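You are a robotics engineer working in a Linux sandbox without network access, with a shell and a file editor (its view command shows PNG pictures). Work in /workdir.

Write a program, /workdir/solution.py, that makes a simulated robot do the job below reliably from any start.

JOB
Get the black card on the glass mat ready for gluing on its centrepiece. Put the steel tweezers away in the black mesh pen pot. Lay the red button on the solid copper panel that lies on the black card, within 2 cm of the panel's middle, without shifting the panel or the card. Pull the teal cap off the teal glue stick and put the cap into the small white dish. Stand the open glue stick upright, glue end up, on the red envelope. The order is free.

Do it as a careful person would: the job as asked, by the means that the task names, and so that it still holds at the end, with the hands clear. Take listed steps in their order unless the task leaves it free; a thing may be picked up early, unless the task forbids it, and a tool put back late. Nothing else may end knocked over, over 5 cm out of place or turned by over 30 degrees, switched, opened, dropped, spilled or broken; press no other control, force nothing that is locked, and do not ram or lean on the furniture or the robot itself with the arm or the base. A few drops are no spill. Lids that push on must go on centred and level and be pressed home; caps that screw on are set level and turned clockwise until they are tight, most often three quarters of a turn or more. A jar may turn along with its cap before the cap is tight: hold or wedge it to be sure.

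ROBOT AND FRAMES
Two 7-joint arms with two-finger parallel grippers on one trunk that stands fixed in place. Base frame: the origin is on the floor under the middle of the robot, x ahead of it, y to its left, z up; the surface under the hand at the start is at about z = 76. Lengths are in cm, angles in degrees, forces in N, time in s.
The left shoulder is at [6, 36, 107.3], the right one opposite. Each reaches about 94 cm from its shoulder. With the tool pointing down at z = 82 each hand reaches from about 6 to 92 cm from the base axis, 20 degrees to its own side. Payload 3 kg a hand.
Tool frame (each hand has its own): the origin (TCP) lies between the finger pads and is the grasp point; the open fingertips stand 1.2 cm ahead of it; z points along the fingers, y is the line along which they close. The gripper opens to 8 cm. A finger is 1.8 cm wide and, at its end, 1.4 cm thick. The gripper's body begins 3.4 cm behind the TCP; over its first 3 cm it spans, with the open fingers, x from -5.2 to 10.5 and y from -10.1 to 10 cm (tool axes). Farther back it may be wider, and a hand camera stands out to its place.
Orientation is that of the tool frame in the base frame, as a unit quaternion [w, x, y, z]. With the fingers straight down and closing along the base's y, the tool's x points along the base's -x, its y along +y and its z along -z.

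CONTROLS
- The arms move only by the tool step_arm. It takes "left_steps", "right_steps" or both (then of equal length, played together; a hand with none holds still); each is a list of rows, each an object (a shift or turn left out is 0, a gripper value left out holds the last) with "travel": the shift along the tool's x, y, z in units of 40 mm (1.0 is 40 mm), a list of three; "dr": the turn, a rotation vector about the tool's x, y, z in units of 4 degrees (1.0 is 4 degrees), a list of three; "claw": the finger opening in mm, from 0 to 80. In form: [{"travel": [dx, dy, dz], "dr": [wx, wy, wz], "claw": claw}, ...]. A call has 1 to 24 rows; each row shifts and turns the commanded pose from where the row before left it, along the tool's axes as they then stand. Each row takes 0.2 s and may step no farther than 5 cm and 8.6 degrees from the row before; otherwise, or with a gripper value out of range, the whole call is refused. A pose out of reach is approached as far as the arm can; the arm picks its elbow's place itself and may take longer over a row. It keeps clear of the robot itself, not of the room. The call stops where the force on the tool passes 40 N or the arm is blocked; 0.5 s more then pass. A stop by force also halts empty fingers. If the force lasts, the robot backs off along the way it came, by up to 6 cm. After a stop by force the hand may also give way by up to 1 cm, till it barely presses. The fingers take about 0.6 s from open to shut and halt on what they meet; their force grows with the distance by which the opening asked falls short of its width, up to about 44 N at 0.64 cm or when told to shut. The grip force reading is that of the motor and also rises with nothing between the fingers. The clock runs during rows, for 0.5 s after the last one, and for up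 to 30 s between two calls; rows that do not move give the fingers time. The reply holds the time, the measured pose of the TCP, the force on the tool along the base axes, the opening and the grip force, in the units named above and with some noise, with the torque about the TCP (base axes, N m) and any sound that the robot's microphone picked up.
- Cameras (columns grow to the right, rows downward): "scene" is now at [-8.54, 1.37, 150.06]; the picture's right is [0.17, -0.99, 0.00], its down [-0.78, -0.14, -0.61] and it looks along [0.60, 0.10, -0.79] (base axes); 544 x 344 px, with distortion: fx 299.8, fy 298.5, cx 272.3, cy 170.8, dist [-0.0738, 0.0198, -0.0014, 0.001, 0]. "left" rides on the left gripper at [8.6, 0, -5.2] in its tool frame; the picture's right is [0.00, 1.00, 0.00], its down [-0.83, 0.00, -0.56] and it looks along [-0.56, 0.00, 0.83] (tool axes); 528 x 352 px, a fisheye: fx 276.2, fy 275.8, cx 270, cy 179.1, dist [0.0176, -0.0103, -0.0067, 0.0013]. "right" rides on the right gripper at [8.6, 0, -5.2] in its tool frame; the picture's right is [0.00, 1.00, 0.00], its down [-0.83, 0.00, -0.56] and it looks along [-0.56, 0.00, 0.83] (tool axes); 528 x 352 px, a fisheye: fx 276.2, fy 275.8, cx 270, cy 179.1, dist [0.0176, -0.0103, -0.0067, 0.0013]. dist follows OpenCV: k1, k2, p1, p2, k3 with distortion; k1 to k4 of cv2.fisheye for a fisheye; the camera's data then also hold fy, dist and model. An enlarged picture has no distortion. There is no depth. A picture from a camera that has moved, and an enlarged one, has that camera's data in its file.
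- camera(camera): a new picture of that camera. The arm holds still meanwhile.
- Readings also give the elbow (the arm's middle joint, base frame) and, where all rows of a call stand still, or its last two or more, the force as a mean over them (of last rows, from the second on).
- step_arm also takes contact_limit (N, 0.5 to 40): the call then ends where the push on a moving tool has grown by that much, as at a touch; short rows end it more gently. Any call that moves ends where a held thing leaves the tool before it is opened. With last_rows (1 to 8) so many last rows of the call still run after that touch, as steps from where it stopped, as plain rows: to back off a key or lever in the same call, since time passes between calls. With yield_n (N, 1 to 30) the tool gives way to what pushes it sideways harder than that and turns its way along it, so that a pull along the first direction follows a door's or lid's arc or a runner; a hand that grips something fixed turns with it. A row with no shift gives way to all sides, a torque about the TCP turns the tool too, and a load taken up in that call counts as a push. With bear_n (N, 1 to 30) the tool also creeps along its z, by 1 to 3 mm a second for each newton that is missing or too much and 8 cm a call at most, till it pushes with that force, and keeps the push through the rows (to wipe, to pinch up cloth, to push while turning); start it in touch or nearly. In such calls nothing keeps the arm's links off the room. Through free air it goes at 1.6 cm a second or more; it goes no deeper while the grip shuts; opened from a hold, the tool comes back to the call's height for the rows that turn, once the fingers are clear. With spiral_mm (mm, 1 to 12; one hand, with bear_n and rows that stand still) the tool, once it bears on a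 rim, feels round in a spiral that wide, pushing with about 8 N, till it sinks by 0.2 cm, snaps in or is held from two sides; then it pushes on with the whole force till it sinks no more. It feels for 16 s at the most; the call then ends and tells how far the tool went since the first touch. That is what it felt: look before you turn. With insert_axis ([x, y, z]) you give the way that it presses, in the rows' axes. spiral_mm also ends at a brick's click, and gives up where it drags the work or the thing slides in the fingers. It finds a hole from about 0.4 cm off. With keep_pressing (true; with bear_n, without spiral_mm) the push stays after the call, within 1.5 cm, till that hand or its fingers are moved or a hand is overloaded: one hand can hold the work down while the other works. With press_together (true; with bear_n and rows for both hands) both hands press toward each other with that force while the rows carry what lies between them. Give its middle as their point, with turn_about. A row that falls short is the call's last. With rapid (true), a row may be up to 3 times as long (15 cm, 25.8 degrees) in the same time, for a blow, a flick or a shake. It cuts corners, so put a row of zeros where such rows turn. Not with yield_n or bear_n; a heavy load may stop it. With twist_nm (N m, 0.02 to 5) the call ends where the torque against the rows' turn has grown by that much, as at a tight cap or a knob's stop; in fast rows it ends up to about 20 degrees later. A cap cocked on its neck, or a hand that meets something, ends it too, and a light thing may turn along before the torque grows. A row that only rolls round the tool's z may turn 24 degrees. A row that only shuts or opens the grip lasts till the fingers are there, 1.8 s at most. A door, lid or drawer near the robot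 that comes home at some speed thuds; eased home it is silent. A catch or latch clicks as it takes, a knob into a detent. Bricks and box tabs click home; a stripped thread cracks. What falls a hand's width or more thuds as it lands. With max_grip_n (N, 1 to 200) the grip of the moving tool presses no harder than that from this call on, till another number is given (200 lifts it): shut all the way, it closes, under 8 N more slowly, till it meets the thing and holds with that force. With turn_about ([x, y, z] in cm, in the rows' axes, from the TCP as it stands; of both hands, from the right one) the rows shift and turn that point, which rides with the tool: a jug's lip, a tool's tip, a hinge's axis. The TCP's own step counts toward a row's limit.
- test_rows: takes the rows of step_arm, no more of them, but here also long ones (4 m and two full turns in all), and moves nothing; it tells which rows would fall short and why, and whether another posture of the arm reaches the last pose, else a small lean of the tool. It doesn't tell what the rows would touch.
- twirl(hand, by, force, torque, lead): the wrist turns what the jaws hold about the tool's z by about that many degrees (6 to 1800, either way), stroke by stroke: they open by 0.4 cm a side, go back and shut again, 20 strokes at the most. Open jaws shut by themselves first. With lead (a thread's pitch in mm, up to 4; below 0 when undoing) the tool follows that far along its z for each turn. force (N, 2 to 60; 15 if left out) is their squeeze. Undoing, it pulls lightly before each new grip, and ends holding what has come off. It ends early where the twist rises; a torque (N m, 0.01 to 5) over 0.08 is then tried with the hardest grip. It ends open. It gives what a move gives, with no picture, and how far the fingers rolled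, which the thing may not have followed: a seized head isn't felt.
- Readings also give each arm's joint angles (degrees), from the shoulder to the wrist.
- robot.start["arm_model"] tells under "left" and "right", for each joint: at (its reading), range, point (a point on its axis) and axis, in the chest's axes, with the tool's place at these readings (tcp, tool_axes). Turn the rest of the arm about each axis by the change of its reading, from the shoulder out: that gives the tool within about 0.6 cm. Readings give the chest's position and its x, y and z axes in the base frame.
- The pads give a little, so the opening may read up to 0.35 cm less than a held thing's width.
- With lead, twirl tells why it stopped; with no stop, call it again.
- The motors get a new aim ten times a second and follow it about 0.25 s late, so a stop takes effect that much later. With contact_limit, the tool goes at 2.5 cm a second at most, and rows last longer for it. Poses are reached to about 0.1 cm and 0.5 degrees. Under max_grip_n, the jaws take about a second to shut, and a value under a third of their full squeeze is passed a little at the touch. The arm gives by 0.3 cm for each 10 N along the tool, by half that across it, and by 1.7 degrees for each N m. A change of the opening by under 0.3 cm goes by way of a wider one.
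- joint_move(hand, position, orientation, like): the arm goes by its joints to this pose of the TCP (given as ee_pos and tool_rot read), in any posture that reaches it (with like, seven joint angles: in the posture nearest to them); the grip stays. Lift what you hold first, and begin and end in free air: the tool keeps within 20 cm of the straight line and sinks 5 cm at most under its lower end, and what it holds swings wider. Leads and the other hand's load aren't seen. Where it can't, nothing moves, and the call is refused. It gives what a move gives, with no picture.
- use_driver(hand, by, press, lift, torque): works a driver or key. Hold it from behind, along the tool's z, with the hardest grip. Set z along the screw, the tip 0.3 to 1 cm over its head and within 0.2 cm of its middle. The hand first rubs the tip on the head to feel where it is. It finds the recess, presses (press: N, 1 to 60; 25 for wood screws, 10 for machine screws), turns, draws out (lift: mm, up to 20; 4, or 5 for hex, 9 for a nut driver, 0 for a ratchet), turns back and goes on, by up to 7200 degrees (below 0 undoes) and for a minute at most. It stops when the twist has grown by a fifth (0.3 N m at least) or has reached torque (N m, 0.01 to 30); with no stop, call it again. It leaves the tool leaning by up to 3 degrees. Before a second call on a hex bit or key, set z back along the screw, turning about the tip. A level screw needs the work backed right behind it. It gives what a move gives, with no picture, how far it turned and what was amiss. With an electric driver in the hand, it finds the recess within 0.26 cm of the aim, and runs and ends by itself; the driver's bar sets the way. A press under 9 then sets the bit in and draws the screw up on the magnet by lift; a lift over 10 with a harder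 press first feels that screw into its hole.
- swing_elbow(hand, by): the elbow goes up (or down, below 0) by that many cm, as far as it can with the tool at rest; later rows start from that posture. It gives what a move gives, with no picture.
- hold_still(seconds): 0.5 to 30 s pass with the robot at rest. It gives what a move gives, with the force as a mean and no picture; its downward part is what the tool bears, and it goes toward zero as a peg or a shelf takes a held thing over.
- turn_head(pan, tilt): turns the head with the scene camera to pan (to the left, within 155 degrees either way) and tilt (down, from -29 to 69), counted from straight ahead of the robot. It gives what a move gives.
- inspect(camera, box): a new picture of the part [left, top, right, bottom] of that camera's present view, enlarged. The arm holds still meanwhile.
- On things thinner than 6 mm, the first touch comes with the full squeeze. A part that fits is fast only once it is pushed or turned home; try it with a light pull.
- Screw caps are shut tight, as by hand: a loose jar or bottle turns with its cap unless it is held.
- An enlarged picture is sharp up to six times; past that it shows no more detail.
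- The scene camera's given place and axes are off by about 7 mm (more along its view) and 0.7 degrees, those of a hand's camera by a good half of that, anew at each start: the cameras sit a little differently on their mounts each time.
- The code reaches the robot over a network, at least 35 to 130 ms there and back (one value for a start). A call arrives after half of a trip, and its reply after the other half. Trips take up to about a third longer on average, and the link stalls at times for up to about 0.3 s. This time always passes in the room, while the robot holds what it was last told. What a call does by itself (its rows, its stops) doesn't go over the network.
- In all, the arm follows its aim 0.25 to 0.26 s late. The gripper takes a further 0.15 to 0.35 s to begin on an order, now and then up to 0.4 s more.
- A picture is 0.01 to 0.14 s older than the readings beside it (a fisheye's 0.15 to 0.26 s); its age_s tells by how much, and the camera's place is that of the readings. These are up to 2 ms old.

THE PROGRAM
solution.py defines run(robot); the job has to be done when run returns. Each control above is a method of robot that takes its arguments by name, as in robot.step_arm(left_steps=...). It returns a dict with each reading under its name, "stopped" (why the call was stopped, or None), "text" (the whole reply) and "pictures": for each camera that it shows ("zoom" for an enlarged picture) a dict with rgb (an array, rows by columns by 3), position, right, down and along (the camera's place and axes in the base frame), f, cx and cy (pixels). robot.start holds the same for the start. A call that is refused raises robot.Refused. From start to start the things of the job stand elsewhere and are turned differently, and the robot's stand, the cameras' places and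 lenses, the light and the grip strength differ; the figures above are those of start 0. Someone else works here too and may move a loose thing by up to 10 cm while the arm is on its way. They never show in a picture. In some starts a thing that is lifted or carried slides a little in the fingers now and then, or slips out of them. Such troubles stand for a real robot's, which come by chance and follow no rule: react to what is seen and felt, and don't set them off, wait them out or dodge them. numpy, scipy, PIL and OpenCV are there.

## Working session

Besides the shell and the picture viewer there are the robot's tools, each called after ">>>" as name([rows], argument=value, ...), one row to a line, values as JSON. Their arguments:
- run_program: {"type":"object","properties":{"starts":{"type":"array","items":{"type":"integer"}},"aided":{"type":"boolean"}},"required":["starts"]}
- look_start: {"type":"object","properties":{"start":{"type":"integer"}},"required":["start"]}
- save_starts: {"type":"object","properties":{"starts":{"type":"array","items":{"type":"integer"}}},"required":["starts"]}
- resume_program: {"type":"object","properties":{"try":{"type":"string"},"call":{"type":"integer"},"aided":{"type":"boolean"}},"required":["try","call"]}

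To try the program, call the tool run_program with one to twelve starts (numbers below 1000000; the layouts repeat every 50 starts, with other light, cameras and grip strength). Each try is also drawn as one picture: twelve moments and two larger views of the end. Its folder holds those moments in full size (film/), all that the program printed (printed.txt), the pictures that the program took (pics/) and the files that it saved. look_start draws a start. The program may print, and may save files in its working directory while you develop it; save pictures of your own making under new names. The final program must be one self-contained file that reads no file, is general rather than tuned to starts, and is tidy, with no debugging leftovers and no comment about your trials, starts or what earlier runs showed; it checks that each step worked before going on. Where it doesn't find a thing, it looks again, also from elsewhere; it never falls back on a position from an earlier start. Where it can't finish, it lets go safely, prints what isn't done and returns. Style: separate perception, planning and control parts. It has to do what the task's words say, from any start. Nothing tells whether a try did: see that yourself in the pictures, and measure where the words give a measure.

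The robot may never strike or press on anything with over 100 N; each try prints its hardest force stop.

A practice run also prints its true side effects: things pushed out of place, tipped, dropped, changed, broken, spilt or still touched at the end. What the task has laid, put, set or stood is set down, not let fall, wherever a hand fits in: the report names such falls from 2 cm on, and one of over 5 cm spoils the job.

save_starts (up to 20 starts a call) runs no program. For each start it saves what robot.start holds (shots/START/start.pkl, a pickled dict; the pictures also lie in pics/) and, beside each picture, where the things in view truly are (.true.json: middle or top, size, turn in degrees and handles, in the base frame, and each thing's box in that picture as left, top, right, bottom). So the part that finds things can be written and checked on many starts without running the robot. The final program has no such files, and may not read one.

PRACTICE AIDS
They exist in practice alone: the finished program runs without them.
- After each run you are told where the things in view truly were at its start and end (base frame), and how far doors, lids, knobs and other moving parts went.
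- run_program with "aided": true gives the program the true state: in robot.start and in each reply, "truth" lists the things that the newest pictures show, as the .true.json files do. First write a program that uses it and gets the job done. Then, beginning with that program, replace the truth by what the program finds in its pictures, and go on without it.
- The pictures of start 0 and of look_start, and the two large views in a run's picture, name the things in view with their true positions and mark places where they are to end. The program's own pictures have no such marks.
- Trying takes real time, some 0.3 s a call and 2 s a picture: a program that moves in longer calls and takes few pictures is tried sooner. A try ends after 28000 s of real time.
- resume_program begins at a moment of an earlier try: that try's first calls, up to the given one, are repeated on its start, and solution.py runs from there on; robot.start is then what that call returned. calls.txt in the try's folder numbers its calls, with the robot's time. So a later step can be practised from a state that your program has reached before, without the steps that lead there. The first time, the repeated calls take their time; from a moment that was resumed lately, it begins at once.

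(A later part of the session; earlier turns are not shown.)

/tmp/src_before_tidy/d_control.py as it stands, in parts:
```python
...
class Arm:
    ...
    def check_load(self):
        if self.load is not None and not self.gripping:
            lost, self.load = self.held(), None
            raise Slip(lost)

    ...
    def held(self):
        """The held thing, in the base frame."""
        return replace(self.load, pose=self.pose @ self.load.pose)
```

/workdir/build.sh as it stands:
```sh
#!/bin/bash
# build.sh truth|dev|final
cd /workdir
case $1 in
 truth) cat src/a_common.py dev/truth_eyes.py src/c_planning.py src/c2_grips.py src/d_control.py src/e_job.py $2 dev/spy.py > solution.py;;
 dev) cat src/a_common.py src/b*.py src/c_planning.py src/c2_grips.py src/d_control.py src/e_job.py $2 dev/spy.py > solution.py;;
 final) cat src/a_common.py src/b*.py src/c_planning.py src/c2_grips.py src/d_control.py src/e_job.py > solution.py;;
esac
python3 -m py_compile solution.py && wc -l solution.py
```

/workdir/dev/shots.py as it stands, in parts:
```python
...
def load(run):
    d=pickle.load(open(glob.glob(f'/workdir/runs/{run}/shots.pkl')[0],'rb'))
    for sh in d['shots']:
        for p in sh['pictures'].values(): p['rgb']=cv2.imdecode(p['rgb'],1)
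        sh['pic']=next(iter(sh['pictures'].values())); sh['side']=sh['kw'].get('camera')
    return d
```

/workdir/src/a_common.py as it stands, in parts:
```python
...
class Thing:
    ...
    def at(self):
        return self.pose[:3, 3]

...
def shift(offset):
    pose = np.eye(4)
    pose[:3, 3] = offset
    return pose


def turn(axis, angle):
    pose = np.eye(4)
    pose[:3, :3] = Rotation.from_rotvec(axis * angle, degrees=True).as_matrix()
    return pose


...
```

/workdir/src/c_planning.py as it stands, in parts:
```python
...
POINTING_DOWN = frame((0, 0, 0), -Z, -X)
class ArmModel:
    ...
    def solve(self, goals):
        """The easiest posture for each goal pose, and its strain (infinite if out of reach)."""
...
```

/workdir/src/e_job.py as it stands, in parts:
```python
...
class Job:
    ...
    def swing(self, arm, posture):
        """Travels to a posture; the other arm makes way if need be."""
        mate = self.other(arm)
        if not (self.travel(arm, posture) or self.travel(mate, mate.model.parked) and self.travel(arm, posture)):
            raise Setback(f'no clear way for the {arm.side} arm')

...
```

>>> resume_program(try="034_start408", call=167, aided=true)

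```text
start 408: the program ran to its end; ended at 782 s after 160 calls; force stops 0; side effects: none; picture: runs/035_start408/film.png
truly, at the start (base frame, cm): steel craft tweezers middle [71.6, -17.2, 76.8], turned -122.0 degrees; pen pot middle [25.4, -10.9, 80.9], turned 54.0 degrees; button middle [23.3, 23.1, 76.2], turned 51.0 degrees; copper spacer panel middle [53.7, 4.5, 76.6], turned -93.0 degrees; glue stick middle [40.0, -23.0, 80.3], turned -90.0 degrees; small dish middle [52.9, -19.7, 77.7], turned -90.0 degrees; red envelope middle [35.4, 8.1, 76.0], turned -95.0 degrees; glue stick cap middle [40.0, -23.0, 84.1], turned -90.0 degrees; yellow gel pen cap middle [27.9, -8.3, 86.8], turned 54.0 degrees; clear glue cap middle [67.7, 16.1, 78.1], turned -90.0 degrees; red gel pen cap middle [27.1, -7.7, 86.7], turned 54.0 degrees; copper offcut middle [71.3, 25.5, 76.6], turned 70.0 degrees; black card panel middle [53.7, 4.7, 76.5], turned -94.0 degrees; copper offcut middle [73.2, 26.6, 76.5], turned 90.0 degrees; glass craft mat middle [64.1, 4.7, 76.2], turned -90.0 degrees; yellow gel pen middle [26.3, -10.6, 82.3], turned 54.0 degrees
truly, at the end (base frame, cm): steel craft tweezers middle [27.2, -11.3, 81.5], turned -112.0 degrees; pen pot middle [25.4, -10.9, 80.9], turned 54.0 degrees; button middle [53.5, 4.6, 76.8], turned 44.0 degrees; copper spacer panel middle [53.7, 4.5, 76.6], turned -93.0 degrees; glue stick middle [35.5, 8.5, 80.4], turned 152.0 degrees; small dish middle [52.9, -19.7, 77.7], turned -90.0 degrees; red envelope middle [35.4, 8.1, 76.0], turned -95.0 degrees; craft glue bottle middle [37.7, -67.0, 77.5], turned -90.0 degrees; cream card base middle [52.5, -50.5, 76.0], turned -88.0 degrees;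 sliding press bed middle [64.4, 55.0, 81.3], slid to 0.0 (shut 0.0, open 17.0); white insert paper middle [54.0, -70.5, 76.0]; ruler middle [46.5, 77.0, 76.1], turned -89.0 degrees; white background panel middle [56.5, -35.0, 76.0], turned -92.0 degrees; red mounting card middle [60.0, 71.5, 76.0], turned -96.0 degrees; press crank middle [72.0, 51.8, 85.1], turned to 0.0 degrees (shut 0.0, open 360.0); kraft gift tag middle [65.5, -43.5, 76.0], turned -94.0 degrees
truly, parts that move: sliding press bed slides from 0 (shut) to 170 (open) mm: 0 at the start, 0 to 0 on the way, 0 at the end; press crank turns from 0 (shut) to 360 (open) degrees: 0 at the start, 0 to 0 on the way, 0 at the end; tweezer leg turns from 0 (shut) to 4 (open) degrees: -0 at the start, -0 to 0.1 on the way, -0 at the end
[44] the tweezers is nowhere to be seen
[53] holding the button
[63] set the button down
[73] holding the stick
[87] pulled the cap off
[98] set the stick down
[110] set the cap down
[158] the tweezers is nowhere to be seen
[160] done: the button on the middle of the copper panel
[160] NOT done: the tweezers in the pen pot
[160] done: the open glue stick upright on the envelope
[160] done: the cap in the dish
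[160] cpu 212.5
```

```bash
cd /workdir; grep -v locate runs/035_start408/calls.log | sed -n -e 1,2p -e 44,53p -e 64,76p | cut -c1-250; ls runs/035_start408
```

```text
1 t=395.4 joint_move tour>travel><genexpr>>swing left [53.01, 21.92, 98.98] gap 7.99 F [0.4, 0.5, 0.7] J [6, -4, 10, 136, 1, 48, 16]  
2 t=395.4 camera work>survey>tour>take
44 t=492.5 camera work>survey>tour>take
45 t=524.2 step_arm work>pick>home_in>open right [71.97, -13.92, 97.05] gap 4.17 F [-0.3, -0.3, -0.3] J [20, 31, -2, 89, 2, 60, 108]  
46 t=526.8 joint_move swing>travel><genexpr>>swing right [30.91, 18.42, 91.17] gap 4.17 F [1.1, 0.5, -1.4] J [46, 21, 20, 116, -10, 44, 72]  
47 t=526.8 camera home_in>look_again>close_look>take
48 t=533.3 step_arm work>pick>home_in>creep right [30.81, 18.46, 80.56] gap 4.17 F [0.1, 0.6, -0.4] J [49, 34, 16, 116, -16, 32, 76]  
49 t=533.3 camera home_in>look_again>close_look>take
50 t=535.7 step_arm _run_code>work>pick>creep right [30.91, 18.45, 77.88] gap 4.17 F [-1.3, 0.0, 0.2] J [50, 37, 14, 115, -17, 30, 77]  
51 t=537.9 step_arm work>pick>feel_down>creep right [30.9, 18.48, 77.3] gap 4.17 F [0.2, 0.3, -0.2] J [50, 38, 14, 114, -18, 30, 77] stopped in row 8 (right hand): the force on the tool changed by as much as was asked; the commanded pose now lies on 
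52 t=539.7 step_arm _run_code>work>pick>grip right [30.94, 18.47, 77.29] gap 2.03 F [0.7, 0.2, 0.5] J [50, 38, 14, 114, -17, 30, 77]  
53 t=540.9 step_arm work>pick>retreat>move right [31.04, 18.64, 80.91] gap 2.03 F [-0.7, -0.3, -0.6] J [49, 33, 16, 115, -16, 33, 76]  
64 t=560.9 step_arm work>pick>home_in>open right [53.69, 4.57, 89.95] gap 5.03 F [0.3, 1.0, 0.5] J [30, 26, 11, 110, -7, 45, 60]  
65 t=561.8 joint_move swing>travel><genexpr>>swing right [53.76, 4.58, 93.29] gap 5.03 F [-0.9, -0.1, 0.0] J [30, 23, 12, 109, -6, 48, 59]  
66 t=563.2 joint_move swing>travel><genexpr>>swing right [51.44, -14.13, 94.02] gap 5.03 F [0.3, 0.8, -1.0] J [15, 13, 8, 120, 8, 67, 41]  
67 t=564.6 joint_move swing>travel><genexpr>>swing right [43.88, -25.32, 93.58] gap 5.03 F [-0.5, -0.7, -0.1] J [2, 8, 2, 131, 24, 81, 22]  
68 t=564.6 camera home_in>look_again>close_look>take
69 t=568.5 step_arm work>pick>home_in>creep right [42.33, -24.31, 87.43] gap 5.03 F [-0.2, 0.2, -0.4] J [3, 13, 3, 135, 26, 72, 20]  
70 t=568.5 camera home_in>look_again>close_look>take
71 t=571.6 step_arm _run_code>work>pick>creep right [39.76, -22.67, 84.44] gap 5.03 F [-0.3, 0.0, 1.0] J [5, 15, 5, 139, 28, 66, 19]  
72 t=573.3 step_arm _run_code>work>pick>grip right [39.76, -22.67, 84.45] gap 2.33 F [-0.1, 0.6, -0.4] J [5, 15, 5, 139, 28, 66, 19]  
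73 t=574.5 step_arm work>pick>retreat>move right [39.7, -22.71, 86.82] gap 2.33 F [-0.5, -0.4, 0.0] J [4, 11, 5, 139, 28, 69, 20]  
74 t=580.1 step_arm pull_cap>meet>go_to>move right [35.96, 10.14, 87.95] gap 2.33 F [-0.3, -0.6, 0.0] J [30, 17, 27, 133, 108, 18, 41]  
75 t=581.5 step_arm carry_on>pull_cap>meet>open left [36.01, 53.95, 99.95] gap 5.01 F [0.3, -0.6, -0.4] J [-23, -30, -8, 159, -5, 51, -27]  
76 t=583.3 joint_move meet>travel><genexpr>>swing left [35.67, 36.79, 97.7] gap 5.01 F [-0.1, 0.1, 0.2] J [-13, -27, -7, 161, 32, 68, 6]  
calls.log
calls.txt
film
film.png
pics
printed.txt
shots.pkl
solution.py
```

```bash
cd /workdir; cat > dev/t51.py <<'E'
from pv import *
d=load(sys.argv[1]); lo,hi=int(sys.argv[2]),int(sys.argv[3])
for sh in d['shots']:
    if lo<=sh['n']<=hi:
        t=sh['truth'].get('glue stick'); print(sh['n'],sh['state']['time_s'],sh['side'],t and (t['centre'],t['tilt']))
E
dev/py dev/t51.py 034_start408 130 215;  dev/py dev/t51.py 035_start408 0 24; grep -v locate runs/034_start408/calls.log | sed -n 166,186p | cut -c1-170; ls runs/034_start408/film
```

```text
131 307.3 right ([40.0, -23.0, 80.3], 0)
133 312.1 right ([40.0, -23.0, 80.3], 0)
140 325.0 left ([39.7, -22.8, 80.3], 0)
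142 327.2 left ([39.7, -22.8, 80.3], 0)
145 334.4 left ([39.7, -22.8, 80.3], 0)
150 344.9 right ([39.7, -22.8, 80.3], 0)
152 348.1 right ([39.7, -22.8, 80.3], 0)
154 350.0 right ([39.7, -22.8, 80.3], 0)
157 356.3 right ([39.7, -22.8, 80.3], 0)
160 380.1 right ([39.7, -22.8, 80.3], 0)
162 384.0 right ([39.7, -22.8, 80.3], 0)
169 396.1 left ([33.0, -55.2, 77.3], 90)
171 398.9 left ([33.0, -55.2, 77.3], 90)
174 405.2 left ([33.0, -55.2, 77.3], 90)
179 414.9 right ([33.0, -55.2, 77.3], 90)
181 417.3 right ([33.0, -55.2, 77.3], 90)
183 419.2 right ([33.0, -55.2, 77.3], 90)
186 425.5 right ([33.0, -55.2, 77.3], 90)
189 441.4 left ([33.0, -55.2, 77.3], 90)
192 445.5 left ([33.0, -55.2, 77.3], 90)
194 448.6 left ([33.0, -55.2, 77.3], 90)
197 456.9 left ([33.0, -55.2, 77.3], 90)
200 460.7 left ([33.0, -55.2, 77.3], 90)
203 467.1 right ([33.0, -55.2, 77.3], 90)
206 471.0 right ([33.0, -55.2, 77.3], 90)
208 474.1 right ([33.0, -55.2, 77.3], 90)
211 482.2 right ([33.0, -55.2, 77.3], 90)
214 515.7 right ([33.0, -55.2, 77.3], 90)
2 395.4 left ([39.6, -22.7, 80.3], 0)
4 397.5 left ([39.6, -22.7, 80.3], 0)
7 403.8 left ([39.6, -22.7, 80.3], 0)
12 414.4 right ([39.6, -22.7, 80.3], 0)
14 416.8 right ([39.6, -22.7, 80.3], 0)
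16 418.7 right ([39.6, -22.7, 80.3], 0)
19 425.8 right ([39.6, -22.7, 80.3], 0)
22 452.2 left ([39.6, -22.7, 80.3], 0)
166 t=391.3 joint_move travel><genexpr>>_swing>swing right [39.78, -22.68, 92.12] gap 0.02 F [0.5, -1.1, 0.1] J [23, -4, 15, 151, -45, 63, -35] stopped (right hand): the 
167 t=393.5 joint_move travel><genexpr>>_swing>swing right [35.95, -54.03, 100.01] gap 0.02 F [0.6, 0.1, -0.6] J [-24, -30, -8, 160, -5, 51, -27]  
168 t=396.1 joint_move travel><genexpr>>_swing>swing left [53.01, 22.03, 98.96] gap 7.99 F [-0.8, 0.2, 0.5] J [7, -4, 10, 136, 1, 48, 16]  
169 t=396.1 camera work>survey>tour>take
170 t=398.9 joint_move travel><genexpr>>_swing>swing left [36.04, 21.97, 99.04] gap 7.99 F [0.0, -0.4, -0.2] J [15, -33, 10, 163, 8, 50, 19]  
171 t=398.9 camera work>survey>tour>take
172 t=402.3 joint_move travel><genexpr>>_swing>swing left [40.92, 21.55, 99.44] gap 7.99 F [-0.4, 0.9, 0.2] J [15, -24, 7, 156, 4, 48, -71]  
173 t=405.2 joint_move travel><genexpr>>_swing>swing left [46.03, 22.02, 99.04] gap 7.99 F [0.3, -1.0, 0.4] J [15, -15, 4, 148, 2, 47, -162]  
174 t=405.2 camera work>survey>tour>take
175 t=409.6 joint_move travel><genexpr>>_swing>swing left [36.02, 54.02, 100.01] gap 7.99 F [0.0, -1.3, 0.1] J [-24, -30, -7, 159, -5, 51, -28]  
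176 t=411.1 step_arm work>survey>tour>open right [36.03, -54.0, 99.99] gap 7.95 F [-0.1, 0.1, 0.0] J [-24, -30, -8, 160, -5, 51, -27]  
177 t=413.0 joint_move travel><genexpr>>_swing>swing right [60.33, -39.96, 99.51] gap 7.95 F [1.1, 0.2, -0.6] J [-6, 5, 3, 125, -6, 51, 0]  
178 t=414.9 joint_move travel><genexpr>>_swing>swing right [71.02, -7.95, 99.0] gap 7.95 F [-0.2, 0.5, -0.5] J [17, 33, 8, 84, -5, 64, 26]  
179 t=414.9 camera work>survey>tour>take
180 t=417.3 joint_move travel><genexpr>>_swing>swing right [53.01, -7.95, 98.96] gap 7.95 F [-0.8, 0.4, -0.6] J [19, 6, 12, 124, -2, 50, 32]  
181 t=417.3 camera work>survey>tour>take
182 t=419.2 joint_move travel><genexpr>>_swing>swing right [36.01, -8.0, 99.0] gap 7.95 F [1.0, -0.2, -0.3] J [26, -18, 17, 150, 7, 47, 37]  
183 t=419.2 camera work>survey>tour>take
184 t=422.6 joint_move travel><genexpr>>_swing>swing right [40.88, -7.58, 99.21] gap 7.95 F [0.0, -0.2, 0.5] J [26, -11, 13, 143, 4, 47, -54]  
185 t=425.5 joint_move travel><genexpr>>_swing>swing right [46.01, -7.99, 98.97] gap 7.95 F [0.5, -0.5, 0.4] J [29, -4, 6, 136, 0, 48, -145]  
186 t=425.5 camera work>survey>tour>take
00_0s.png
01_24s.png
02_72s.png
03_96s.png
04_140s.png
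05_176s.png
06_225s.png
07_285s.png
08_353s.png
09_446s.png
10_570s.png
11_676s.png
```

```bash
cd /workdir; cat > dev/drops3.py <<'E'

# ---- dev: forced slips far out on the desk
import os
_rng=np.random.default_rng(int.from_bytes(os.urandom(4),'little'))
_todo=[_rng.choice(['capped','stick','cap','button'],p=[.35,.3,.25,.1])]
_carry0=Job.carry_on
def _carry(s,arm):
    for a in s.arms:
        if a.load and _todo and ('capped' if a.load.capped else a.load.name)==_todo[0]:
            _todo.pop(); goal=shift((_rng.uniform(30,42),a.model.sign*_rng.uniform(50,62),88))@turn(Z,_rng.uniform(-40,40))@POINTING_DOWN
            s.swing(a,a.model.solve(goal[None])[0][0])
            print('!! forced slip of',a.load.name,a.load.capped,a.held().at.round(1))
            a.robot.step_arm(**{a.side+'_steps':[{'claw':10*(a.gap+1.5)}]})
            rep=a.robot.step_arm(**{a.side+'_steps':[{'claw':0.0}]}); a.readings.update(rep); a.aim=a.pose; a.check_load()
    return _carry0(s,arm)
Job.carry_on=_carry
E
./build.sh dev dev/drops3.py
```

```text
2133 solution.py
```

>>> run_program(starts=[458,450,453,457,462,470], aided=true)

```text
start 458: the program ran to its end; ended at 1082 s after 398 calls; force stops 0; side effects: glue stick tipped; glue stick/cap tipped; picture: runs/036_start458/film.png
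truly, at the start (base frame, cm): steel craft tweezers middle [71.6, -17.2, 76.8], turned -122.0 degrees; pen pot middle [25.4, -10.9, 80.9], turned 54.0 degrees; button middle [23.3, 23.1, 76.2], turned 51.0 degrees; copper spacer panel middle [53.7, 4.5, 76.6], turned -93.0 degrees; glue stick middle [40.0, -23.0, 80.3], turned -90.0 degrees; small dish middle [52.9, -19.7, 77.7], turned -90.0 degrees; red envelope middle [35.4, 8.1, 76.0], turned -95.0 degrees; clear glue cap middle [67.7, 16.1, 78.1], turned -90.0 degrees; glue stick cap middle [40.0, -23.0, 84.1], turned -90.0 degrees; glass craft mat middle [64.1, 4.7, 76.2], turned -90.0 degrees; black card panel middle [53.7, 4.7, 76.5], turned -94.0 degrees; copper tree base middle [73.0, 11.0, 76.6], turned -63.0 degrees; wide copper tree tier middle [73.5, 12.2, 76.5], turned -30.0 degrees; copper tree top middle [75.2, 9.4, 76.5], turned -63.0 degrees; copper offcut middle [71.3, 25.5, 76.6], turned 70.0 degrees; copper art deco frame middle [54.6, -5.4, 76.5], turned -95.0 degrees
truly, at the end (base frame, cm): steel craft tweezers middle [24.2, -12.3, 81.6], turned 139.0 degrees; pen pot middle [25.4, -10.9, 80.9], turned 54.0 degrees; button middle [53.5, 4.4, 76.8], turned -9.0 degrees; copper spacer panel middle [53.6, 4.5, 76.6], turned -93.0 degrees; glue stick middle [38.5, 28.8, 77.3], turned -87.0 degrees; small dish middle [52.9, -19.7, 77.7], turned -90.0 degrees; red envelope middle [35.4, 8.1, 76.0], turned -95.0 degrees; craft glue bottle middle [37.7, -67.0, 77.5], turned -90.0 degrees; cream card base middle [52.5, -50.5, 76.0], turned -88.0 degrees; sliding press bed middle [64.4, 55.0, 81.3], slid to 0.0 (shut 0.0, open 17.0); white insert paper middle [54.0, -70.5, 76.0]; ruler middle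 [46.5, 77.0, 76.1], turned -89.0 degrees; white background panel middle [56.5, -35.0, 76.0], turned -92.0 degrees; red mounting card middle [60.0, 71.5, 76.0], turned -96.0 degrees; press crank middle [72.0, 51.8, 85.1], turned to 0.0 degrees (shut 0.0, open 360.0); kraft gift tag middle [65.5, -43.5, 76.0], turned -94.0 degrees
truly, parts that move: sliding press bed slides from 0 (shut) to 170 (open) mm: 0 at the start, 0 to 0 on the way, 0 at the end; press crank turns from 0 (shut) to 360 (open) degrees: 0 at the start, 0 to 0 on the way, 0 at the end; tweezer leg turns from 0 (shut) to 4 (open) degrees: -0 at the start, -0 to 0.1 on the way, -0 at the end; corner punch lever turns from 0 (shut) to 11 (open) degrees: -0 at the start, -0 to -0 on the way, -0 at the end
olding the stick
[98] !! forced slip of stick True [ 42.9 -57.4  82.2]
[100] setback: the stick slipped out of the fingers
[157] ~~ survey: stick seen [ 31.5  -50.88  77.25] true [32.4, -50.6, 77.3]
[162] ~~ look: stick seen [ 31.35 -51.04  77.25] true [32.4, -50.6, 77.3]
[164] ~~ look: stick seen [ 31.3  -51.04  77.25] true [32.4, -50.6, 77.3]
[167] holding the stick
[171] ~~ stick in right off [ 1.07  0.02 -0.66] tilt 179
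[173] ~~ stick in right off [ 1.04 -0.02 -0.64] tilt 179
[178] set the stick down
[186] holding the stick
[193] ~~ stick in right off [ 0.84 -0.04 -0.71] tilt 179
[194] ~~ stick in right off [ 0.84 -0.04 -0.71] tilt 179
[200] pulled the cap off
[204] ~~ stick in left off [ 23.51 -46.28  43.3 ] tilt 149
[204] ~~ cap in right off [-4.18 67.51 11.33] tilt 171
[206] ~~ stick in left off [ 26.83 -46.22  34.67] tilt 149
[206] ~~ cap in right off [ 0.89 62.52 17.37] tilt 171
[211] ~~ cap in right off [ 0.5  62.83 21.56] tilt 180
[211] setback: the stick is not where it was set down
[214] ~~ cap in right off [ 0.36 62.83 21.56] tilt 180
[216] ~~ cap in right off [ 0.32 62.82 21.56] tilt 180
[219] ~~ cap in right off [ 0.49 62.83 21.57] tilt 180
[219] ~~ survey: dish seen [ 53.13 -20.27  76.5 ] true [52.9, -19.7, 77.7]
[221] ~~ cap in right off [ 0.49 62.83 21.57] tilt 180
[232] ~~ cap in right off [ 0.36 62.81 21.56] tilt 180
[236] ~~ survey: stick seen [61.73 47.37 77.25] true [38.6, -54.0, 95.5]
[241] setback: touched something on the way to the dish
[245] setback: touched something on the way to the dish
[249] setback: touched something on the way to the dish
[253] setback: the cap did not come to rest at the right height
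[257] setback: the cap did not come to rest at the right height
[261] setback: the cap did not come to rest at the right height
[268] setback: no clear way for the left arm
[271] setback: the stick is not in sight
[326] ~~ look: stick seen [32.86 26.06 77.25] true [33.1, 25.6, 77.3]
[329] holding the cap
[338] set the cap down
[347] things have changed on the way to the stick; planning anew
[354] holding the stick
[361] set the stick down
[367] ~~ look: stick seen [39.44 28.97 77.25] true [38.3, 28.8, 77.2]
[367] things have changed on the way to the stick; planning anew
[374] setback: the stick slipped out of the fingers
[398] done: the button on the middle of the copper panel
[398] done: the tweezers in the pen pot
[398] NOT done: the open glue stick upright on the envelope
[398] done: the cap in the dish
[398] cpu 440.9

start 450: the program ran to its end; ended at 341 s after 155 calls; force stops 0; side effects: none; picture: runs/036_start450/film.png
truly, at the start (base frame, cm): steel craft tweezers middle [76.6, -2.2, 76.8], turned -122.0 degrees; pen pot middle [27.4, -3.6, 80.9], turned 25.0 degrees; button middle [37.0, -6.4, 76.2], turned -4.0 degrees; copper spacer panel middle [58.7, 19.5, 76.6], turned -93.0 degrees; glue stick middle [45.0, -8.0, 80.3], turned -90.0 degrees; small dish middle [55.9, -5.7, 77.7], turned -97.0 degrees; red envelope middle [40.7, 32.1, 76.0], turned 83.0 degrees; glue stick cap middle [45.0, -8.0, 84.1], turned -90.0 degrees; black card panel middle [58.7, 19.7, 76.5], turned -94.0 degrees; white background panel middle [61.5, -20.0, 76.0], turned -92.0 degrees; copper art deco frame middle [59.6, 9.6, 76.5], turned -95.0 degrees; cream card base middle [57.5, -35.5, 76.0], turned -88.0 degrees; glass craft mat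 middle [69.1, 19.7, 76.2], turned -90.0 degrees; yellow gel pen cap middle [30.8, -2.6, 86.8], turned 25.0 degrees; cream greeting label middle [70.5, -18.5, 76.0], turned -87.0 degrees; red gel pen cap middle [30.4, -1.6, 86.7], turned 26.0 degrees
truly, at the end (base frame, cm): steel craft tweezers middle [26.7, -5.0, 81.5], turned -22.0 degrees; pen pot middle [27.4, -3.6, 80.9], turned 25.0 degrees; button middle [58.7, 19.4, 76.8], turned -63.0 degrees; copper spacer panel middle [58.7, 19.5, 76.6], turned -93.0 degrees; glue stick middle [40.5, 31.9, 80.4], turned -177.0 degrees; small dish middle [55.9, -5.7, 77.7], turned -97.0 degrees; red envelope middle [40.7, 32.1, 76.0], turned 83.0 degrees; craft glue bottle middle [42.7, -52.0, 77.5], turned -90.0 degrees; white insert paper middle [59.0, -55.5, 76.0]; cream card base middle [57.5, -35.5, 76.0], turned -88.0 degrees; sliding press bed middle [69.4, 70.0, 81.3], slid to 0.0 (shut 0.0, open 17.0)
truly, parts that move: sliding press bed slides from 0 (shut) to 170 (open) mm: 0 at the start, 0 to 0 on the way, 0 at the end; tweezer leg turns from 0 (shut) to 4 (open) degrees: -0 at the start, -0 to 0.1 on the way, -0 at the end
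[29] holding the button
[39] set the button down
[48] holding the tweezers
[76] set the tweezers down
[86] holding the stick
[91] REFUSED joint_move it found no way there; nothing moved
[93] REFUSED joint_move it found no way there; nothing moved
[93] setback: no clear way for the right arm
[94] REFUSED joint_move it found no way there; nothing moved
[96] REFUSED joint_move it found no way there; nothing moved
[96] setback: no clear way for the right arm
[111] pulled the cap off
[120] set the stick down
[131] set the cap down
[155] done: the button on the middle of the copper panel
[155] done: the tweezers in the pen pot
[155] done: the open glue stick upright on the envelope
[155] done: the cap in the dish
[155] cpu 84.0

start 453: the program ran to its end; ended at 536 s after 186 calls; force stops 1, the hardest at 40 N; side effects: glue stick tipped; glue stick was dropped, not set down; glue stick was let fall 15 cm into its place; picture: runs/036_start453/film.png
truly, at the start (base frame, cm): steel craft tweezers middle [76.6, -12.1, 76.8], turned -122.0 degrees; pen pot middle [34.9, 5.2, 80.9], turned 147.0 degrees; button middle [39.2, -5.8, 76.2], turned -171.0 degrees; copper spacer panel middle [58.7, 9.5, 76.6], turned -93.0 degrees; glue stick middle [45.0, -18.0, 80.3], turned -90.0 degrees; small dish middle [61.1, -14.1, 77.7], turned -34.0 degrees; red envelope middle [38.7, 24.9, 76.0], turned 167.0 degrees; glue stick cap middle [45.0, -18.0, 84.1], turned -90.0 degrees; clear glue cap middle [72.7, 21.1, 78.1], turned -90.0 degrees; black card panel middle [58.7, 9.7, 76.5], turned -94.0 degrees; glass craft mat middle [69.1, 9.7, 76.2], turned -90.0 degrees; red gel pen cap middle [31.6, 6.7, 86.7], turned 147.0 degrees; yellow gel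 pen cap middle [32.2, 7.6, 86.8], turned 147.0 degrees; copper tree base middle [78.0, 16.0, 76.6], turned -63.0 degrees; wide copper tree tier middle [78.5, 17.2, 76.5], turned -30.0 degrees; red gel pen middle [34.0, 5.1, 82.3], turned 147.0 degrees
truly, at the end (base frame, cm): steel craft tweezers middle [33.1, 4.0, 81.7], turned -56.0 degrees; pen pot middle [34.9, 5.2, 80.9], turned 147.0 degrees; button middle [58.6, 9.6, 76.8], turned 144.0 degrees; copper spacer panel middle [58.7, 9.5, 76.6], turned -93.0 degrees; glue stick middle [54.7, 51.2, 77.2], turned 137.0 degrees; small dish middle [61.1, -14.1, 77.7], turned -34.0 degrees; red envelope middle [38.7, 24.9, 76.0], turned 167.0 degrees; craft glue bottle middle [42.7, -62.0, 77.5], turned -90.0 degrees; cream card base middle [57.5, -45.5, 76.0], turned -88.0 degrees; white insert paper middle [59.0, -65.5, 76.0]; sliding press bed middle [69.4, 60.0, 81.3], slid to 0.01 (shut 0.0, open 17.0); ruler middle [51.5, 82.0, 76.1], turned -89.0 degrees; white background panel middle [61.5, -30.0, 76.0], turned -92.0 degrees; press crank middle [77.0, 56.8, 85.1], turned to 0.5 degrees (shut 0.0, open 360.0); kraft gift tag middle [70.5, -38.5, 76.0], turned -94.0 degrees
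truly, parts that move: sliding press bed slides from 0 (shut) to 170 (open) mm: 0 at the start, 0 to 0.1 on the way, 0.1 at the end; press crank turns from 0 (shut) to 360 (open) degrees: 0 at the start, 0 to 0.5 on the way, 0.5 at the end; tweezer leg turns from 0 (shut) to 4 (open) degrees: -0 at the start, -0 to 0.1 on the way, -0 at the end
[30] holding the button
[40] set the button down
[52] holding the tweezers
[71] ~~ tweezers in left off [-0.41  0.04  0.13] tilt 93
[76] set the tweezers down
[86] holding the stick
[98] pulled the cap off
[104] !! forced slip of stick False [50.7 57.8 91.6]
[105] heard thud
[106] setback: the stick slipped out of the fingers
[121] ~~ survey: dish seen [ 61.35 -14.59  76.5 ] true [61.1, -14.1, 77.7]
[138] ~~ survey: stick seen [66.52 52.37 77.25] true [54.7, 51.2, 77.2]
[148] set the cap down
[154] setback: no clear way for the left arm
[155] setback: no clear way for the left arm
[156] setback: no clear way for the left arm
[157] setback: no clear way for the left arm
[158] setback: no clear way for the left arm
[161] ~~ look: stick seen [66.37 52.27 77.25] true [54.7, 51.2, 77.2]
[163] setback: touched something on the way to the stick
[185] ~~ survey: stick seen [66.27 52.48 77.25] true [54.7, 51.2, 77.2]
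[186] done: the button on the middle of the copper panel
[186] done: the tweezers in the pen pot
[186] NOT done: the open glue stick upright on the envelope
[186] done: the cap in the dish
[186] cpu 223.3

start 457: the program ran to its end; ended at 345 s after 155 calls; force stops 0; side effects: none; picture: runs/036_start457/film.png
truly, at the start (base frame, cm): steel craft tweezers middle [71.6, -17.1, 76.8], turned -122.0 degrees; pen pot middle [31.0, 0.3, 80.9], turned -98.0 degrees; button middle [30.7, 12.2, 76.2], turned -93.0 degrees; copper spacer panel middle [53.7, 4.5, 76.6], turned -93.0 degrees; glue stick middle [40.0, -23.0, 80.3], turned -90.0 degrees; small dish middle [55.2, -21.7, 77.7], turned -1.0 degrees; red envelope middle [31.3, 22.4, 76.0], turned -97.0 degrees; glue stick cap middle [40.0, -23.0, 84.1], turned -90.0 degrees; long lamp head middle [70.3, 35.2, 133.6], turned to 0.0 degrees (shut -60.0, open 60.0); red gel pen cap middle [31.0, -3.3, 86.7], turned -98.0 degrees; yellow gel pen cap middle [29.9, -3.1, 86.8], turned -98.0 degrees; white background panel middle [56.5, -35.0, 76.0], turned -92.0 degrees; short lamp head middle [65.8, -32.5, 133.6], turned to 0.0 degrees (shut -60.0, open 60.0); red gel pen middle [31.4, -0.5, 82.3], turned -98.0 degrees; clear glue cap middle [67.7, 16.1, 78.1], turned -90.0 degrees; yellow gel pen middle [30.4, -0.3, 82.3], turned -98.0 degrees
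truly, at the end (base frame, cm): steel craft tweezers middle [32.4, -1.7, 82.0], turned 59.0 degrees; pen pot middle [31.0, 0.3, 80.9], turned -98.0 degrees; button middle [53.6, 4.6, 76.8], turned -139.0 degrees; copper spacer panel middle [53.7, 4.5, 76.6], turned -93.0 degrees; glue stick middle [31.6, 22.6, 80.4], turned 107.0 degrees; small dish middle [55.2, -21.7, 77.7], turned -1.0 degrees; red envelope middle [31.3, 22.4, 76.0], turned -97.0 degrees; craft glue bottle middle [37.7, -67.0, 77.5], turned -90.0 degrees; cream card base middle [52.5, -50.5, 76.0], turned -88.0 degrees; sliding press bed middle [64.4, 55.0, 81.3], slid to 0.0 (shut 0.0, open 17.0); white insert paper middle [54.0, -70.5, 76.0]; ruler middle [46.5, 77.0, 76.1], turned -89.0 degrees; white background panel middle [56.5, -35.0, 76.0], turned -92.0 degrees; red mounting card middle [60.0, 71.5, 76.0], turned -96.0 degrees; press crank middle [72.0, 51.8, 85.1], turned to 0.0 degrees (shut 0.0, open 360.0); kraft gift tag middle [65.5, -43.5, 76.0], turned -94.0 degrees
truly, parts that move: long lamp head turns from -60 (shut) to 60 (open) degrees: 0 at the start, 0 to 0 on the way, 0 at the end; short lamp head turns from -60 (shut) to 60 (open) degrees: 0 at the start, 0 to 0 on the way, 0 at the end; sliding press bed slides from 0 (shut) to 170 (open) mm: 0 at the start, 0 to 0 on the way, 0 at the end; press crank turns from 0 (shut) to 360 (open) degrees: 0 at the start, 0 to 0 on the way, 0 at the end; tweezer leg turns from 0 (shut) to 4 (open) degrees: -0 at the start, -0 to 0.1 on the way, -0 at the end
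[29] holding the button
[39] set the button down
[51] holding the tweezers
[75] set the tweezers down
[85] holding the stick
[90] REFUSED joint_move it found no way there; nothing moved
[92] REFUSED joint_move it found no way there; nothing moved
[92] setback: no clear way for the right arm
[93] REFUSED joint_move it found no way there; nothing moved
[95] REFUSED joint_move it found no way there; nothing moved
[95] setback: no clear way for the right arm
[111] pulled the cap off
[120] set the stick down
[132] set the cap down
[155] done: the button on the middle of the copper panel
[155] done: the tweezers in the pen pot
[155] done: the open glue stick upright on the envelope
[155] done: the cap in the dish
[155] cpu 88.2

start 462: the program ran to its end; ended at 480 s after 199 calls; force stops 0; side effects: none; picture: runs/036_start462/film.png
truly, at the start (base frame, cm): steel craft tweezers middle [71.6, -12.2, 76.8], turned -122.0 degrees; pen pot middle [22.0, 1.0, 80.9], turned 75.0 degrees; button middle [22.5, 8.7, 76.2], turned 98.0 degrees; copper spacer panel middle [53.7, 9.5, 76.6], turned -93.0 degrees; glue stick middle [40.0, -18.0, 80.3], turned -90.0 degrees; small dish middle [55.2, -12.8, 77.7], turned -55.0 degrees; red envelope middle [36.9, 18.7, 76.0], turned -96.0 degrees; glue stick cap middle [40.0, -18.0, 84.1], turned -90.0 degrees; clear glue cap middle [67.7, 21.1, 78.1], turned -90.0 degrees; black card panel middle [53.7, 9.7, 76.5], turned -94.0 degrees; glass craft mat middle [64.1, 9.7, 76.2], turned -90.0 degrees; copper tree base middle [73.0, 16.0, 76.6], turned -63.0 degrees; copper offcut middle [71.3, 30.5, 76.6], turned 70.0 degrees; wide copper tree tier middle [73.5, 17.2, 76.5], turned -30.0 degrees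; copper offcut middle [73.2, 31.6, 76.5], turned 90.0 degrees; copper art deco frame middle [54.6, -0.4, 76.5], turned -95.0 degrees
truly, at the end (base frame, cm): steel craft tweezers middle [22.6, -0.5, 81.5], turned 26.0 degrees; pen pot middle [22.0, 1.0, 80.9], turned 75.0 degrees; button middle [53.8, 9.4, 76.8], turned 35.0 degrees; copper spacer panel middle [53.7, 9.5, 76.6], turned -93.0 degrees; glue stick middle [37.1, 18.9, 80.4], turned 75.0 degrees; small dish middle [55.2, -12.8, 77.7], turned -55.0 degrees; red envelope middle [36.9, 18.7, 76.0], turned -96.0 degrees; craft glue bottle middle [37.7, -62.0, 77.5], turned -90.0 degrees; cream card base middle [52.5, -45.5, 76.0], turned -88.0 degrees; white insert paper middle [54.0, -65.5, 76.0]; sliding press bed middle [64.4, 60.0, 81.3], slid to 0.0 (shut 0.0, open 17.0); ruler middle [46.5, 82.0, 76.1], turned -89.0 degrees; press crank middle [72.0, 56.8, 85.1], turned to 0.0 degrees (shut 0.0, open 360.0); white background panel middle [56.5, -30.0, 76.0], turned -92.0 degrees; red mounting card middle [60.0, 76.5, 76.0], turned -96.0 degrees; kraft gift tag middle [65.5, -38.5, 76.0], turned -94.0 degrees
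truly, parts that move: sliding press bed slides from 0 (shut) to 170 (open) mm: 0 at the start, 0 to 0 on the way, 0 at the end; press crank turns from 0 (shut) to 360 (open) degrees: 0 at the start, 0 to 0 on the way, 0 at the end; tweezer leg turns from 0 (shut) to 4 (open) degrees: -0 at the start, -0 to 0.1 on the way, -0 at the end
[27] things have changed on the way to the button; planning anew
[39] holding the button
[49] set the button down
[61] holding the tweezers
[86] set the tweezers down
[96] holding the stick
[108] pulled the cap off
[111] !! forced slip of cap False [ 38.4 -56.   87.7]
[112] heard thud
[113] setback: the cap slipped out of the fingers
[152] set the stick down
[158] things have changed on the way to the cap; planning anew
[162] ~~ look: cap seen [ 23.18 -52.52  77.25] true [23.6, -52.9, 77.2]
[165] holding the cap
[168] ~~ cap in right off [ 0.58 -0.01 -0.32] tilt 10
[170] ~~ cap in right off [ 0.66  0.02 -0.34] tilt 10
[175] set the cap down
[199] done: the button on the middle of the copper panel
[199] done: the tweezers in the pen pot
[199] done: the open glue stick upright on the envelope
[199] done: the cap in the dish
[199] cpu 130.7

start 470: the program ran to its end; ended at 870 s after 327 calls; force stops 0; side effects: glue stick tipped; glue stick was dropped, not set down; glue stick was let fall 9 cm into its place; picture: runs/036_start470/film.png
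truly, at the start (base frame, cm): steel craft tweezers middle [71.6, -2.2, 76.8], turned -122.0 degrees; pen pot middle [24.7, -12.4, 80.9], turned -22.0 degrees; button middle [37.2, 33.9, 76.2], turned 91.0 degrees; copper spacer panel middle [53.7, 19.5, 76.6], turned -93.0 degrees; glue stick middle [40.0, -8.0, 80.3], turned -90.0 degrees; small dish middle [57.3, -4.7, 77.7], turned -171.0 degrees; red envelope middle [23.6, 17.0, 76.0], turned 91.0 degrees; glue stick cap middle [40.0, -8.0, 84.1], turned -90.0 degrees; red gel pen cap middle [28.2, -13.3, 86.7], turned -22.0 degrees; yellow gel pen cap middle [27.8, -14.3, 86.8], turned -22.0 degrees; clear glue cap middle [67.7, 31.1, 78.1], turned -90.0 degrees; black card panel middle [53.7, 19.7, 76.5], turned -94.0 degrees; copper offcut middle [71.3, 40.5, 76.6], turned 70.0 degrees; glass craft mat middle [64.1, 19.7, 76.2], turned -90.0 degrees; red gel pen middle [25.6, -12.2, 82.3], turned -22.0 degrees; copper offcut middle [73.2, 41.6, 76.5], turned 90.0 degrees
truly, at the end (base frame, cm): steel craft tweezers middle [23.9, -11.6, 81.4], turned 49.0 degrees; pen pot middle [24.7, -12.4, 80.9], turned -22.0 degrees; button middle [53.8, 19.6, 76.8], turned 61.0 degrees; copper spacer panel middle [53.7, 19.5, 76.6], turned -94.0 degrees; glue stick middle [36.9, 51.5, 77.3], turned 121.0 degrees; small dish middle [57.3, -4.7, 77.7], turned -171.0 degrees; red envelope middle [23.6, 17.0, 76.0], turned 91.0 degrees; craft glue bottle middle [37.7, -52.0, 77.5], turned -90.0 degrees; white insert paper middle [54.0, -55.5, 76.0]; cream card base middle [52.5, -35.5, 76.0], turned -88.0 degrees; sliding press bed middle [64.4, 70.0, 81.3], slid to 0.0 (shut 0.0, open 17.0); press crank middle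 [72.0, 66.8, 85.1], turned to 0.0 degrees (shut 0.0, open 360.0); lid middle [73.0, -52.0, 81.5], turned -90.0 degrees; yellow gel pen cap middle [27.8, -14.3, 86.8], turned -22.0 degrees; gold beads jar middle [73.0, -52.0, 78.9], turned -90.0 degrees; red gel pen cap middle [28.2, -13.4, 86.7], turned -18.0 degrees
truly, parts that move: sliding press bed slides from 0 (shut) to 170 (open) mm: 0 at the start, 0 to 0 on the way, 0 at the end; press crank turns from 0 (shut) to 360 (open) degrees: 0 at the start, 0 to 0 on the way, 0 at the end; tweezer leg turns from 0 (shut) to 4 (open) degrees: -0 at the start, -0 to 0.1 on the way, -0 at the end
[31] holding the button
[41] set the button down
[53] holding the tweezers
[82] set the tweezers down
[93] holding the stick
[105] pulled the cap off
[108] !! forced slip of stick False [41.1 54.2 86.5]
[109] heard thud
[110] setback: the stick slipped out of the fingers
[137] ~~ survey: stick seen [61.61 62.14 77.25] true [36.9, 51.5, 77.3]
[147] set the cap down
[156] setback: the stick is not in sight
[181] ~~ survey: stick seen [61.46 62.56 77.25] true [36.9, 51.5, 77.3]
[188] setback: the stick is not in sight
[212] ~~ survey: stick seen [61.41 62.51 77.25] true [36.9, 51.5, 77.3]
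[217] setback: the stick is not in sight
[241] ~~ survey: stick seen [61.31 62.51 77.25] true [36.9, 51.5, 77.3]
[248] setback: the stick is not in sight
[269] ~~ survey: stick seen [61.41 62.56 77.25] true [36.9, 51.5, 77.3]
[274] setback: the stick is not in sight
[298] ~~ survey: stick seen [61.46 62.51 77.25] true [36.9, 51.5, 77.3]
[303] setback: the stick is not in sight
[326] ~~ survey: stick seen [61.46 62.56 77.25] true [36.9, 51.5, 77.3]
[327] done: the button on the middle of the copper panel
[327] done: the tweezers in the pen pot
[327] NOT done: the open glue stick upright on the envelope
[327] done: the cap in the dish
[327] cpu 298.0
```

```bash
cd /workdir; grep -v locate runs/036_start450/calls.log | sed -n 85,104p | cut -c1-200; echo; grep -E "locate teal" runs/036_start470/calls.log | awk '$4>1' | head -30; grep -E "locate teal" runs/036_start453/calls.log | awk '$4>1' | head -20; echo;  grep -E "locate teal" runs/036_start458/calls.log | awk '$4>1' | head -40
```

```text
85 t=192.5 step_arm _run_code>work>pick>grip right [44.76, -8.07, 84.52] gap 2.37 F [0.2, 0.0, 0.3] J [15, 29, 11, 116, 24, 73, 27]  
86 t=193.7 step_arm work>pick>retreat>move right [44.7, -8.08, 86.9] gap 2.37 F [0.4, -0.1, 0.3] J [15, 26, 12, 116, 24, 75, 28]  
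87 t=195.3 joint_move swing>travel><genexpr>>swing right [44.61, -8.08, 100.79] gap 2.39 F [-0.2, 0.3, -0.9] J [13, 13, 12, 113, 25, 91, 33]  
88 t=197.8 joint_move swing>travel><genexpr>>swing right [59.65, -32.11, 100.09] gap 2.39 F [0.4, 0.2, -0.4] J [4, 9, 6, 117, -21, 67, -28]  
89 t=201.1 joint_move swing>travel><genexpr>>swing right [66.06, -45.65, 100.67] gap 2.39 F [-0.7, -0.3, -1.5] J [0, 8, -5, 125, -63, 35, -91]  
90 t=204.4 joint_move swing>travel><genexpr>>swing right [58.76, -49.71, 97.62] gap 2.38 F [0.1, 0.0, -0.3] J [-7, 2, -15, 139, -81, 4, -179]  
91 joint_move REFUSED it found no way there; nothing moved
92 t=205.7 joint_move swing>travel><genexpr>>swing left [35.99, 54.03, 99.99] gap 1.88 F [0.0, 0.3, -0.4] J [-23, -30, -8, 160, -5, 50, -27]  
93 joint_move REFUSED it found no way there; nothing moved
94 joint_move REFUSED it found no way there; nothing moved
95 t=210.0 joint_move swing>travel><genexpr>>swing left [35.99, 54.03, 99.99] gap 1.88 F [0.8, 0.3, -0.4] J [-23, -30, -8, 160, -5, 50, -27]  
96 joint_move REFUSED it found no way there; nothing moved
97 t=215.6 joint_move swing>travel><genexpr>>swing right [63.05, -13.37, 95.68] gap 2.38 F [-0.2, -0.2, 0.3] J [8, 16, 6, 125, -87, 0, -145]  
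98 t=217.7 joint_move swing>travel><genexpr>>swing right [43.99, 20.0, 93.65] gap 2.33 F [-0.5, 0.8, -1.2] J [22, 33, 26, 106, -112, -4, -92]  
99 t=218.9 joint_move swing>travel><genexpr>>swing right [43.96, 20.02, 87.95] gap 2.33 F [-0.1, 0.6, -0.4] J [14, 44, 37, 104, -128, 3, -84]  
100 t=220.1 step_arm carry_on>pull_cap>meet>open left [36.02, 54.0, 99.99] gap 5.0 F [-0.4, -0.4, -0.8] J [-23, -30, -8, 160, -5, 50, -27]  
101 t=221.8 joint_move meet>travel><genexpr>>swing left [42.24, 44.58, 93.91] gap 5.0 F [-1.1, 0.1, -0.1] J [-17, -2, -6, 141, 21, 70, -2]  
102 t=223.4 joint_move meet>travel><genexpr>>swing left [49.14, 31.03, 88.42] gap 5.0 F [-1.2, 0.8, 0.0] J [-14, 27, 0, 122, 47, 91, 24]  
103 t=224.7 step_arm carry_on>pull_cap>meet>move left [46.79, 25.92, 86.41] gap 5.0 F [-0.3, 0.5, 0.1] J [-11, 26, 3, 128, 51, 84, 22]  
104 t=224.7 camera pull_cap>meet>look_at_load>take | stick in right: off [-0.2   0.04 -0.2 ] tilt 0

     locate teal 5.2 30 [37.99 -8.11 77.25] 0.33 / 0.55
     locate teal 5.0 30 [45.11 -8.23 77.25] 0.40 / 0.55
     locate teal 5.2 30 [40.45 53.99 77.25] 0.54 / 0.55
     locate teal 5.0 30 [32.32 48.56 77.25] 0.53 / 0.55
     locate teal 5.2 30 [44.42 57.84 77.25] 0.33 / 0.55
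     locate teal 5.0 30 [32.27 48.67 77.25] 0.53 / 0.55
     locate teal 5.2 30 [40.57 53.86 77.25] 0.57 / 0.55
     locate teal 5.0 30 [57.26 62.09 77.25] 0.63 / 0.55
     locate teal 5.0 30 None 0.00 / 0.55
     locate teal 5.0 30 None 0.00 / 0.55
     locate teal 5.0 30 None 0.00 / 0.55
     locate teal 5.0 30 [40.41 42.52 77.25] 0.40 / 0.55
     locate teal 5.2 30 [ 57.79 -10.59  77.75] 0.38 / 0.55
     locate teal 5.0 30 [57.11 62.61 77.25] 0.85 / 0.55
     locate teal 5.0 30 [44.42 43.53 77.75] 0.39 / 0.55
     locate teal 5.2 30 [ 56.59 -10.69  77.75] 0.38 / 0.55
     locate teal 5.0 30 [57.06 62.62 77.25] 0.84 / 0.55
     locate teal 5.0 30 [40.97 54.22 77.75] 0.49 / 0.55
     locate teal 5.2 30 [ 59.38 -10.53  77.75] 0.38 / 0.55
     locate teal 5.0 30 [56.96 62.56 77.25] 0.84 / 0.55
     locate teal 5.0 30 [51.59 52.3  77.25] 0.43 / 0.55
     locate teal 5.2 30 [ 59.6  -10.58  77.75] 0.38 / 0.55
     locate teal 5.0 30 [57.06 62.61 77.25] 0.85 / 0.55
     locate teal 5.0 30 [41.43 41.84 77.75] 0.39 / 0.55
     locate teal 5.2 30 [ 57.79 -10.59  77.75] 0.38 / 0.55
     locate teal 5.0 30 [57.11 62.56 77.25] 0.85 / 0.55
     locate teal 5.0 30 [49.61 44.05 77.25] 0.42 / 0.55
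     locate teal 5.2 30 [54.03 -8.99 77.75] 0.38 / 0.55
     locate teal 5.0 30 [57.11 62.61 77.25] 0.85 / 0.55
     locate teal 5.2 30 [ 39.88 -23.62  77.25] 0.34 / 0.55
     locate teal 5.0 30 [ 47.11 -16.19  77.25] 0.41 / 0.55
     locate teal 5.2 30 None 0.00 / 0.55
     locate teal 5.0 30 None 0.00 / 0.55
     locate teal 5.2 30 None 0.00 / 0.55
     locate teal 5.0 30 None 0.00 / 0.55
     locate teal 5.2 30 [57.96 54.27 77.25] 0.58 / 0.55
     locate teal 5.0 30 [62.17 52.36 77.25] 0.76 / 0.55
     locate teal 5.0 30 None 0.00 / 0.55
     locate teal 5.0 30 None 0.00 / 0.55
     locate teal 5.0 30 None 0.00 / 0.55
     locate teal 5.0 30 [62.02 52.2  77.25] 0.65 / 0.55
     locate teal 5.2 30 [ 66.7  -14.49  77.75] 0.45 / 0.55
     locate teal 5.0 30 [61.92 52.52 77.25] 0.83 / 0.55

     locate teal 5.2 30 [ 34.52 -28.67  77.25] 0.39 / 0.55
     locate teal 5.0 30 [ 40.46 -22.23  77.25] 0.49 / 0.55
     locate teal 5.2 30 None 0.00 / 0.55
     locate teal 5.0 30 None 0.00 / 0.55
     locate teal 2.1 30 None 0.00 / 0.58
     locate teal 5.2 30 None 0.00 / 0.55
     locate teal 5.0 30 None 0.00 / 0.55
     locate teal 2.1 30 None 0.00 / 0.58
     locate teal 5.2 30 [58.62 46.34 77.25] 0.44 / 0.55
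     locate teal 5.0 30 [ 27.41 -52.36  77.25] 0.80 / 0.55
     locate teal 5.0 30 [ 27.3  -52.62  77.25] 0.78 / 0.55
     locate teal 5.0 30 [ 27.25 -52.62  77.25] 0.73 / 0.55
     locate teal 5.2 30 None 0.00 / 0.55
     locate teal 5.0 30 [40.42 12.6  77.25] 0.34 / 0.55
     locate teal 5.2 30 None 0.00 / 0.55
     locate teal 5.0 30 [40.42 12.6  77.25] 0.35 / 0.55
     locate teal 5.2 30 [58.45 46.89 77.25] 0.44 / 0.55
     locate teal 5.0 30 [57.39 47.26 77.25] 0.59 / 0.55
     locate teal 5.0 30 None 0.00 / 0.55
     locate teal 5.0 30 None 0.00 / 0.55
     locate teal 5.0 30 None 0.00 / 0.55
     locate teal 5.0 30 [56.87 39.25 77.25] 0.40 / 0.55
     locate teal 5.2 30 [36.3  22.73 77.25] 0.74 / 0.55
     locate teal 5.0 30 [29.32 29.48 77.25] 0.66 / 0.55
     locate teal 2.1 30 [36.18  7.88 77.25] 0.50 / 0.58
     locate teal 5.2 30 [36.34 22.72 77.25] 0.81 / 0.55
     locate teal 5.0 30 [29.3  29.46 77.25] 0.64 / 0.55
     locate teal 2.1 30 [35.33  8.13 77.25] 0.50 / 0.58
     locate teal 5.2 30 [37.03 22.   77.25] 0.66 / 0.55
     locate teal 5.2 30 [29.6  28.95 77.25] 0.58 / 0.55
     locate teal 5.2 30 [29.49 28.55 77.25] 0.08 / 0.55
     locate teal 5.2 30 [29.49 28.55 77.25] 0.08 / 0.55
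     locate teal 5.2 30 [29.49 28.55 77.25] 0.08 / 0.55
     locate teal 5.2 30 [36.14 22.9  77.25] 0.74 / 0.55
     locate teal 5.2 30 [36.09 22.75 77.25] 0.82 / 0.55
     locate teal 5.2 30 [36.13 22.87 77.25] 0.63 / 0.55
     locate teal 5.2 30 [42.49 28.96 77.25] 0.81 / 0.55
     locate teal 5.2 30 [43.79 29.19 77.25] 0.64 / 0.55
     locate teal 5.2 30 [42.84 29.02 77.25] 0.66 / 0.55
     locate teal 5.2 30 [43.04 29.07 77.25] 0.67 / 0.55
```

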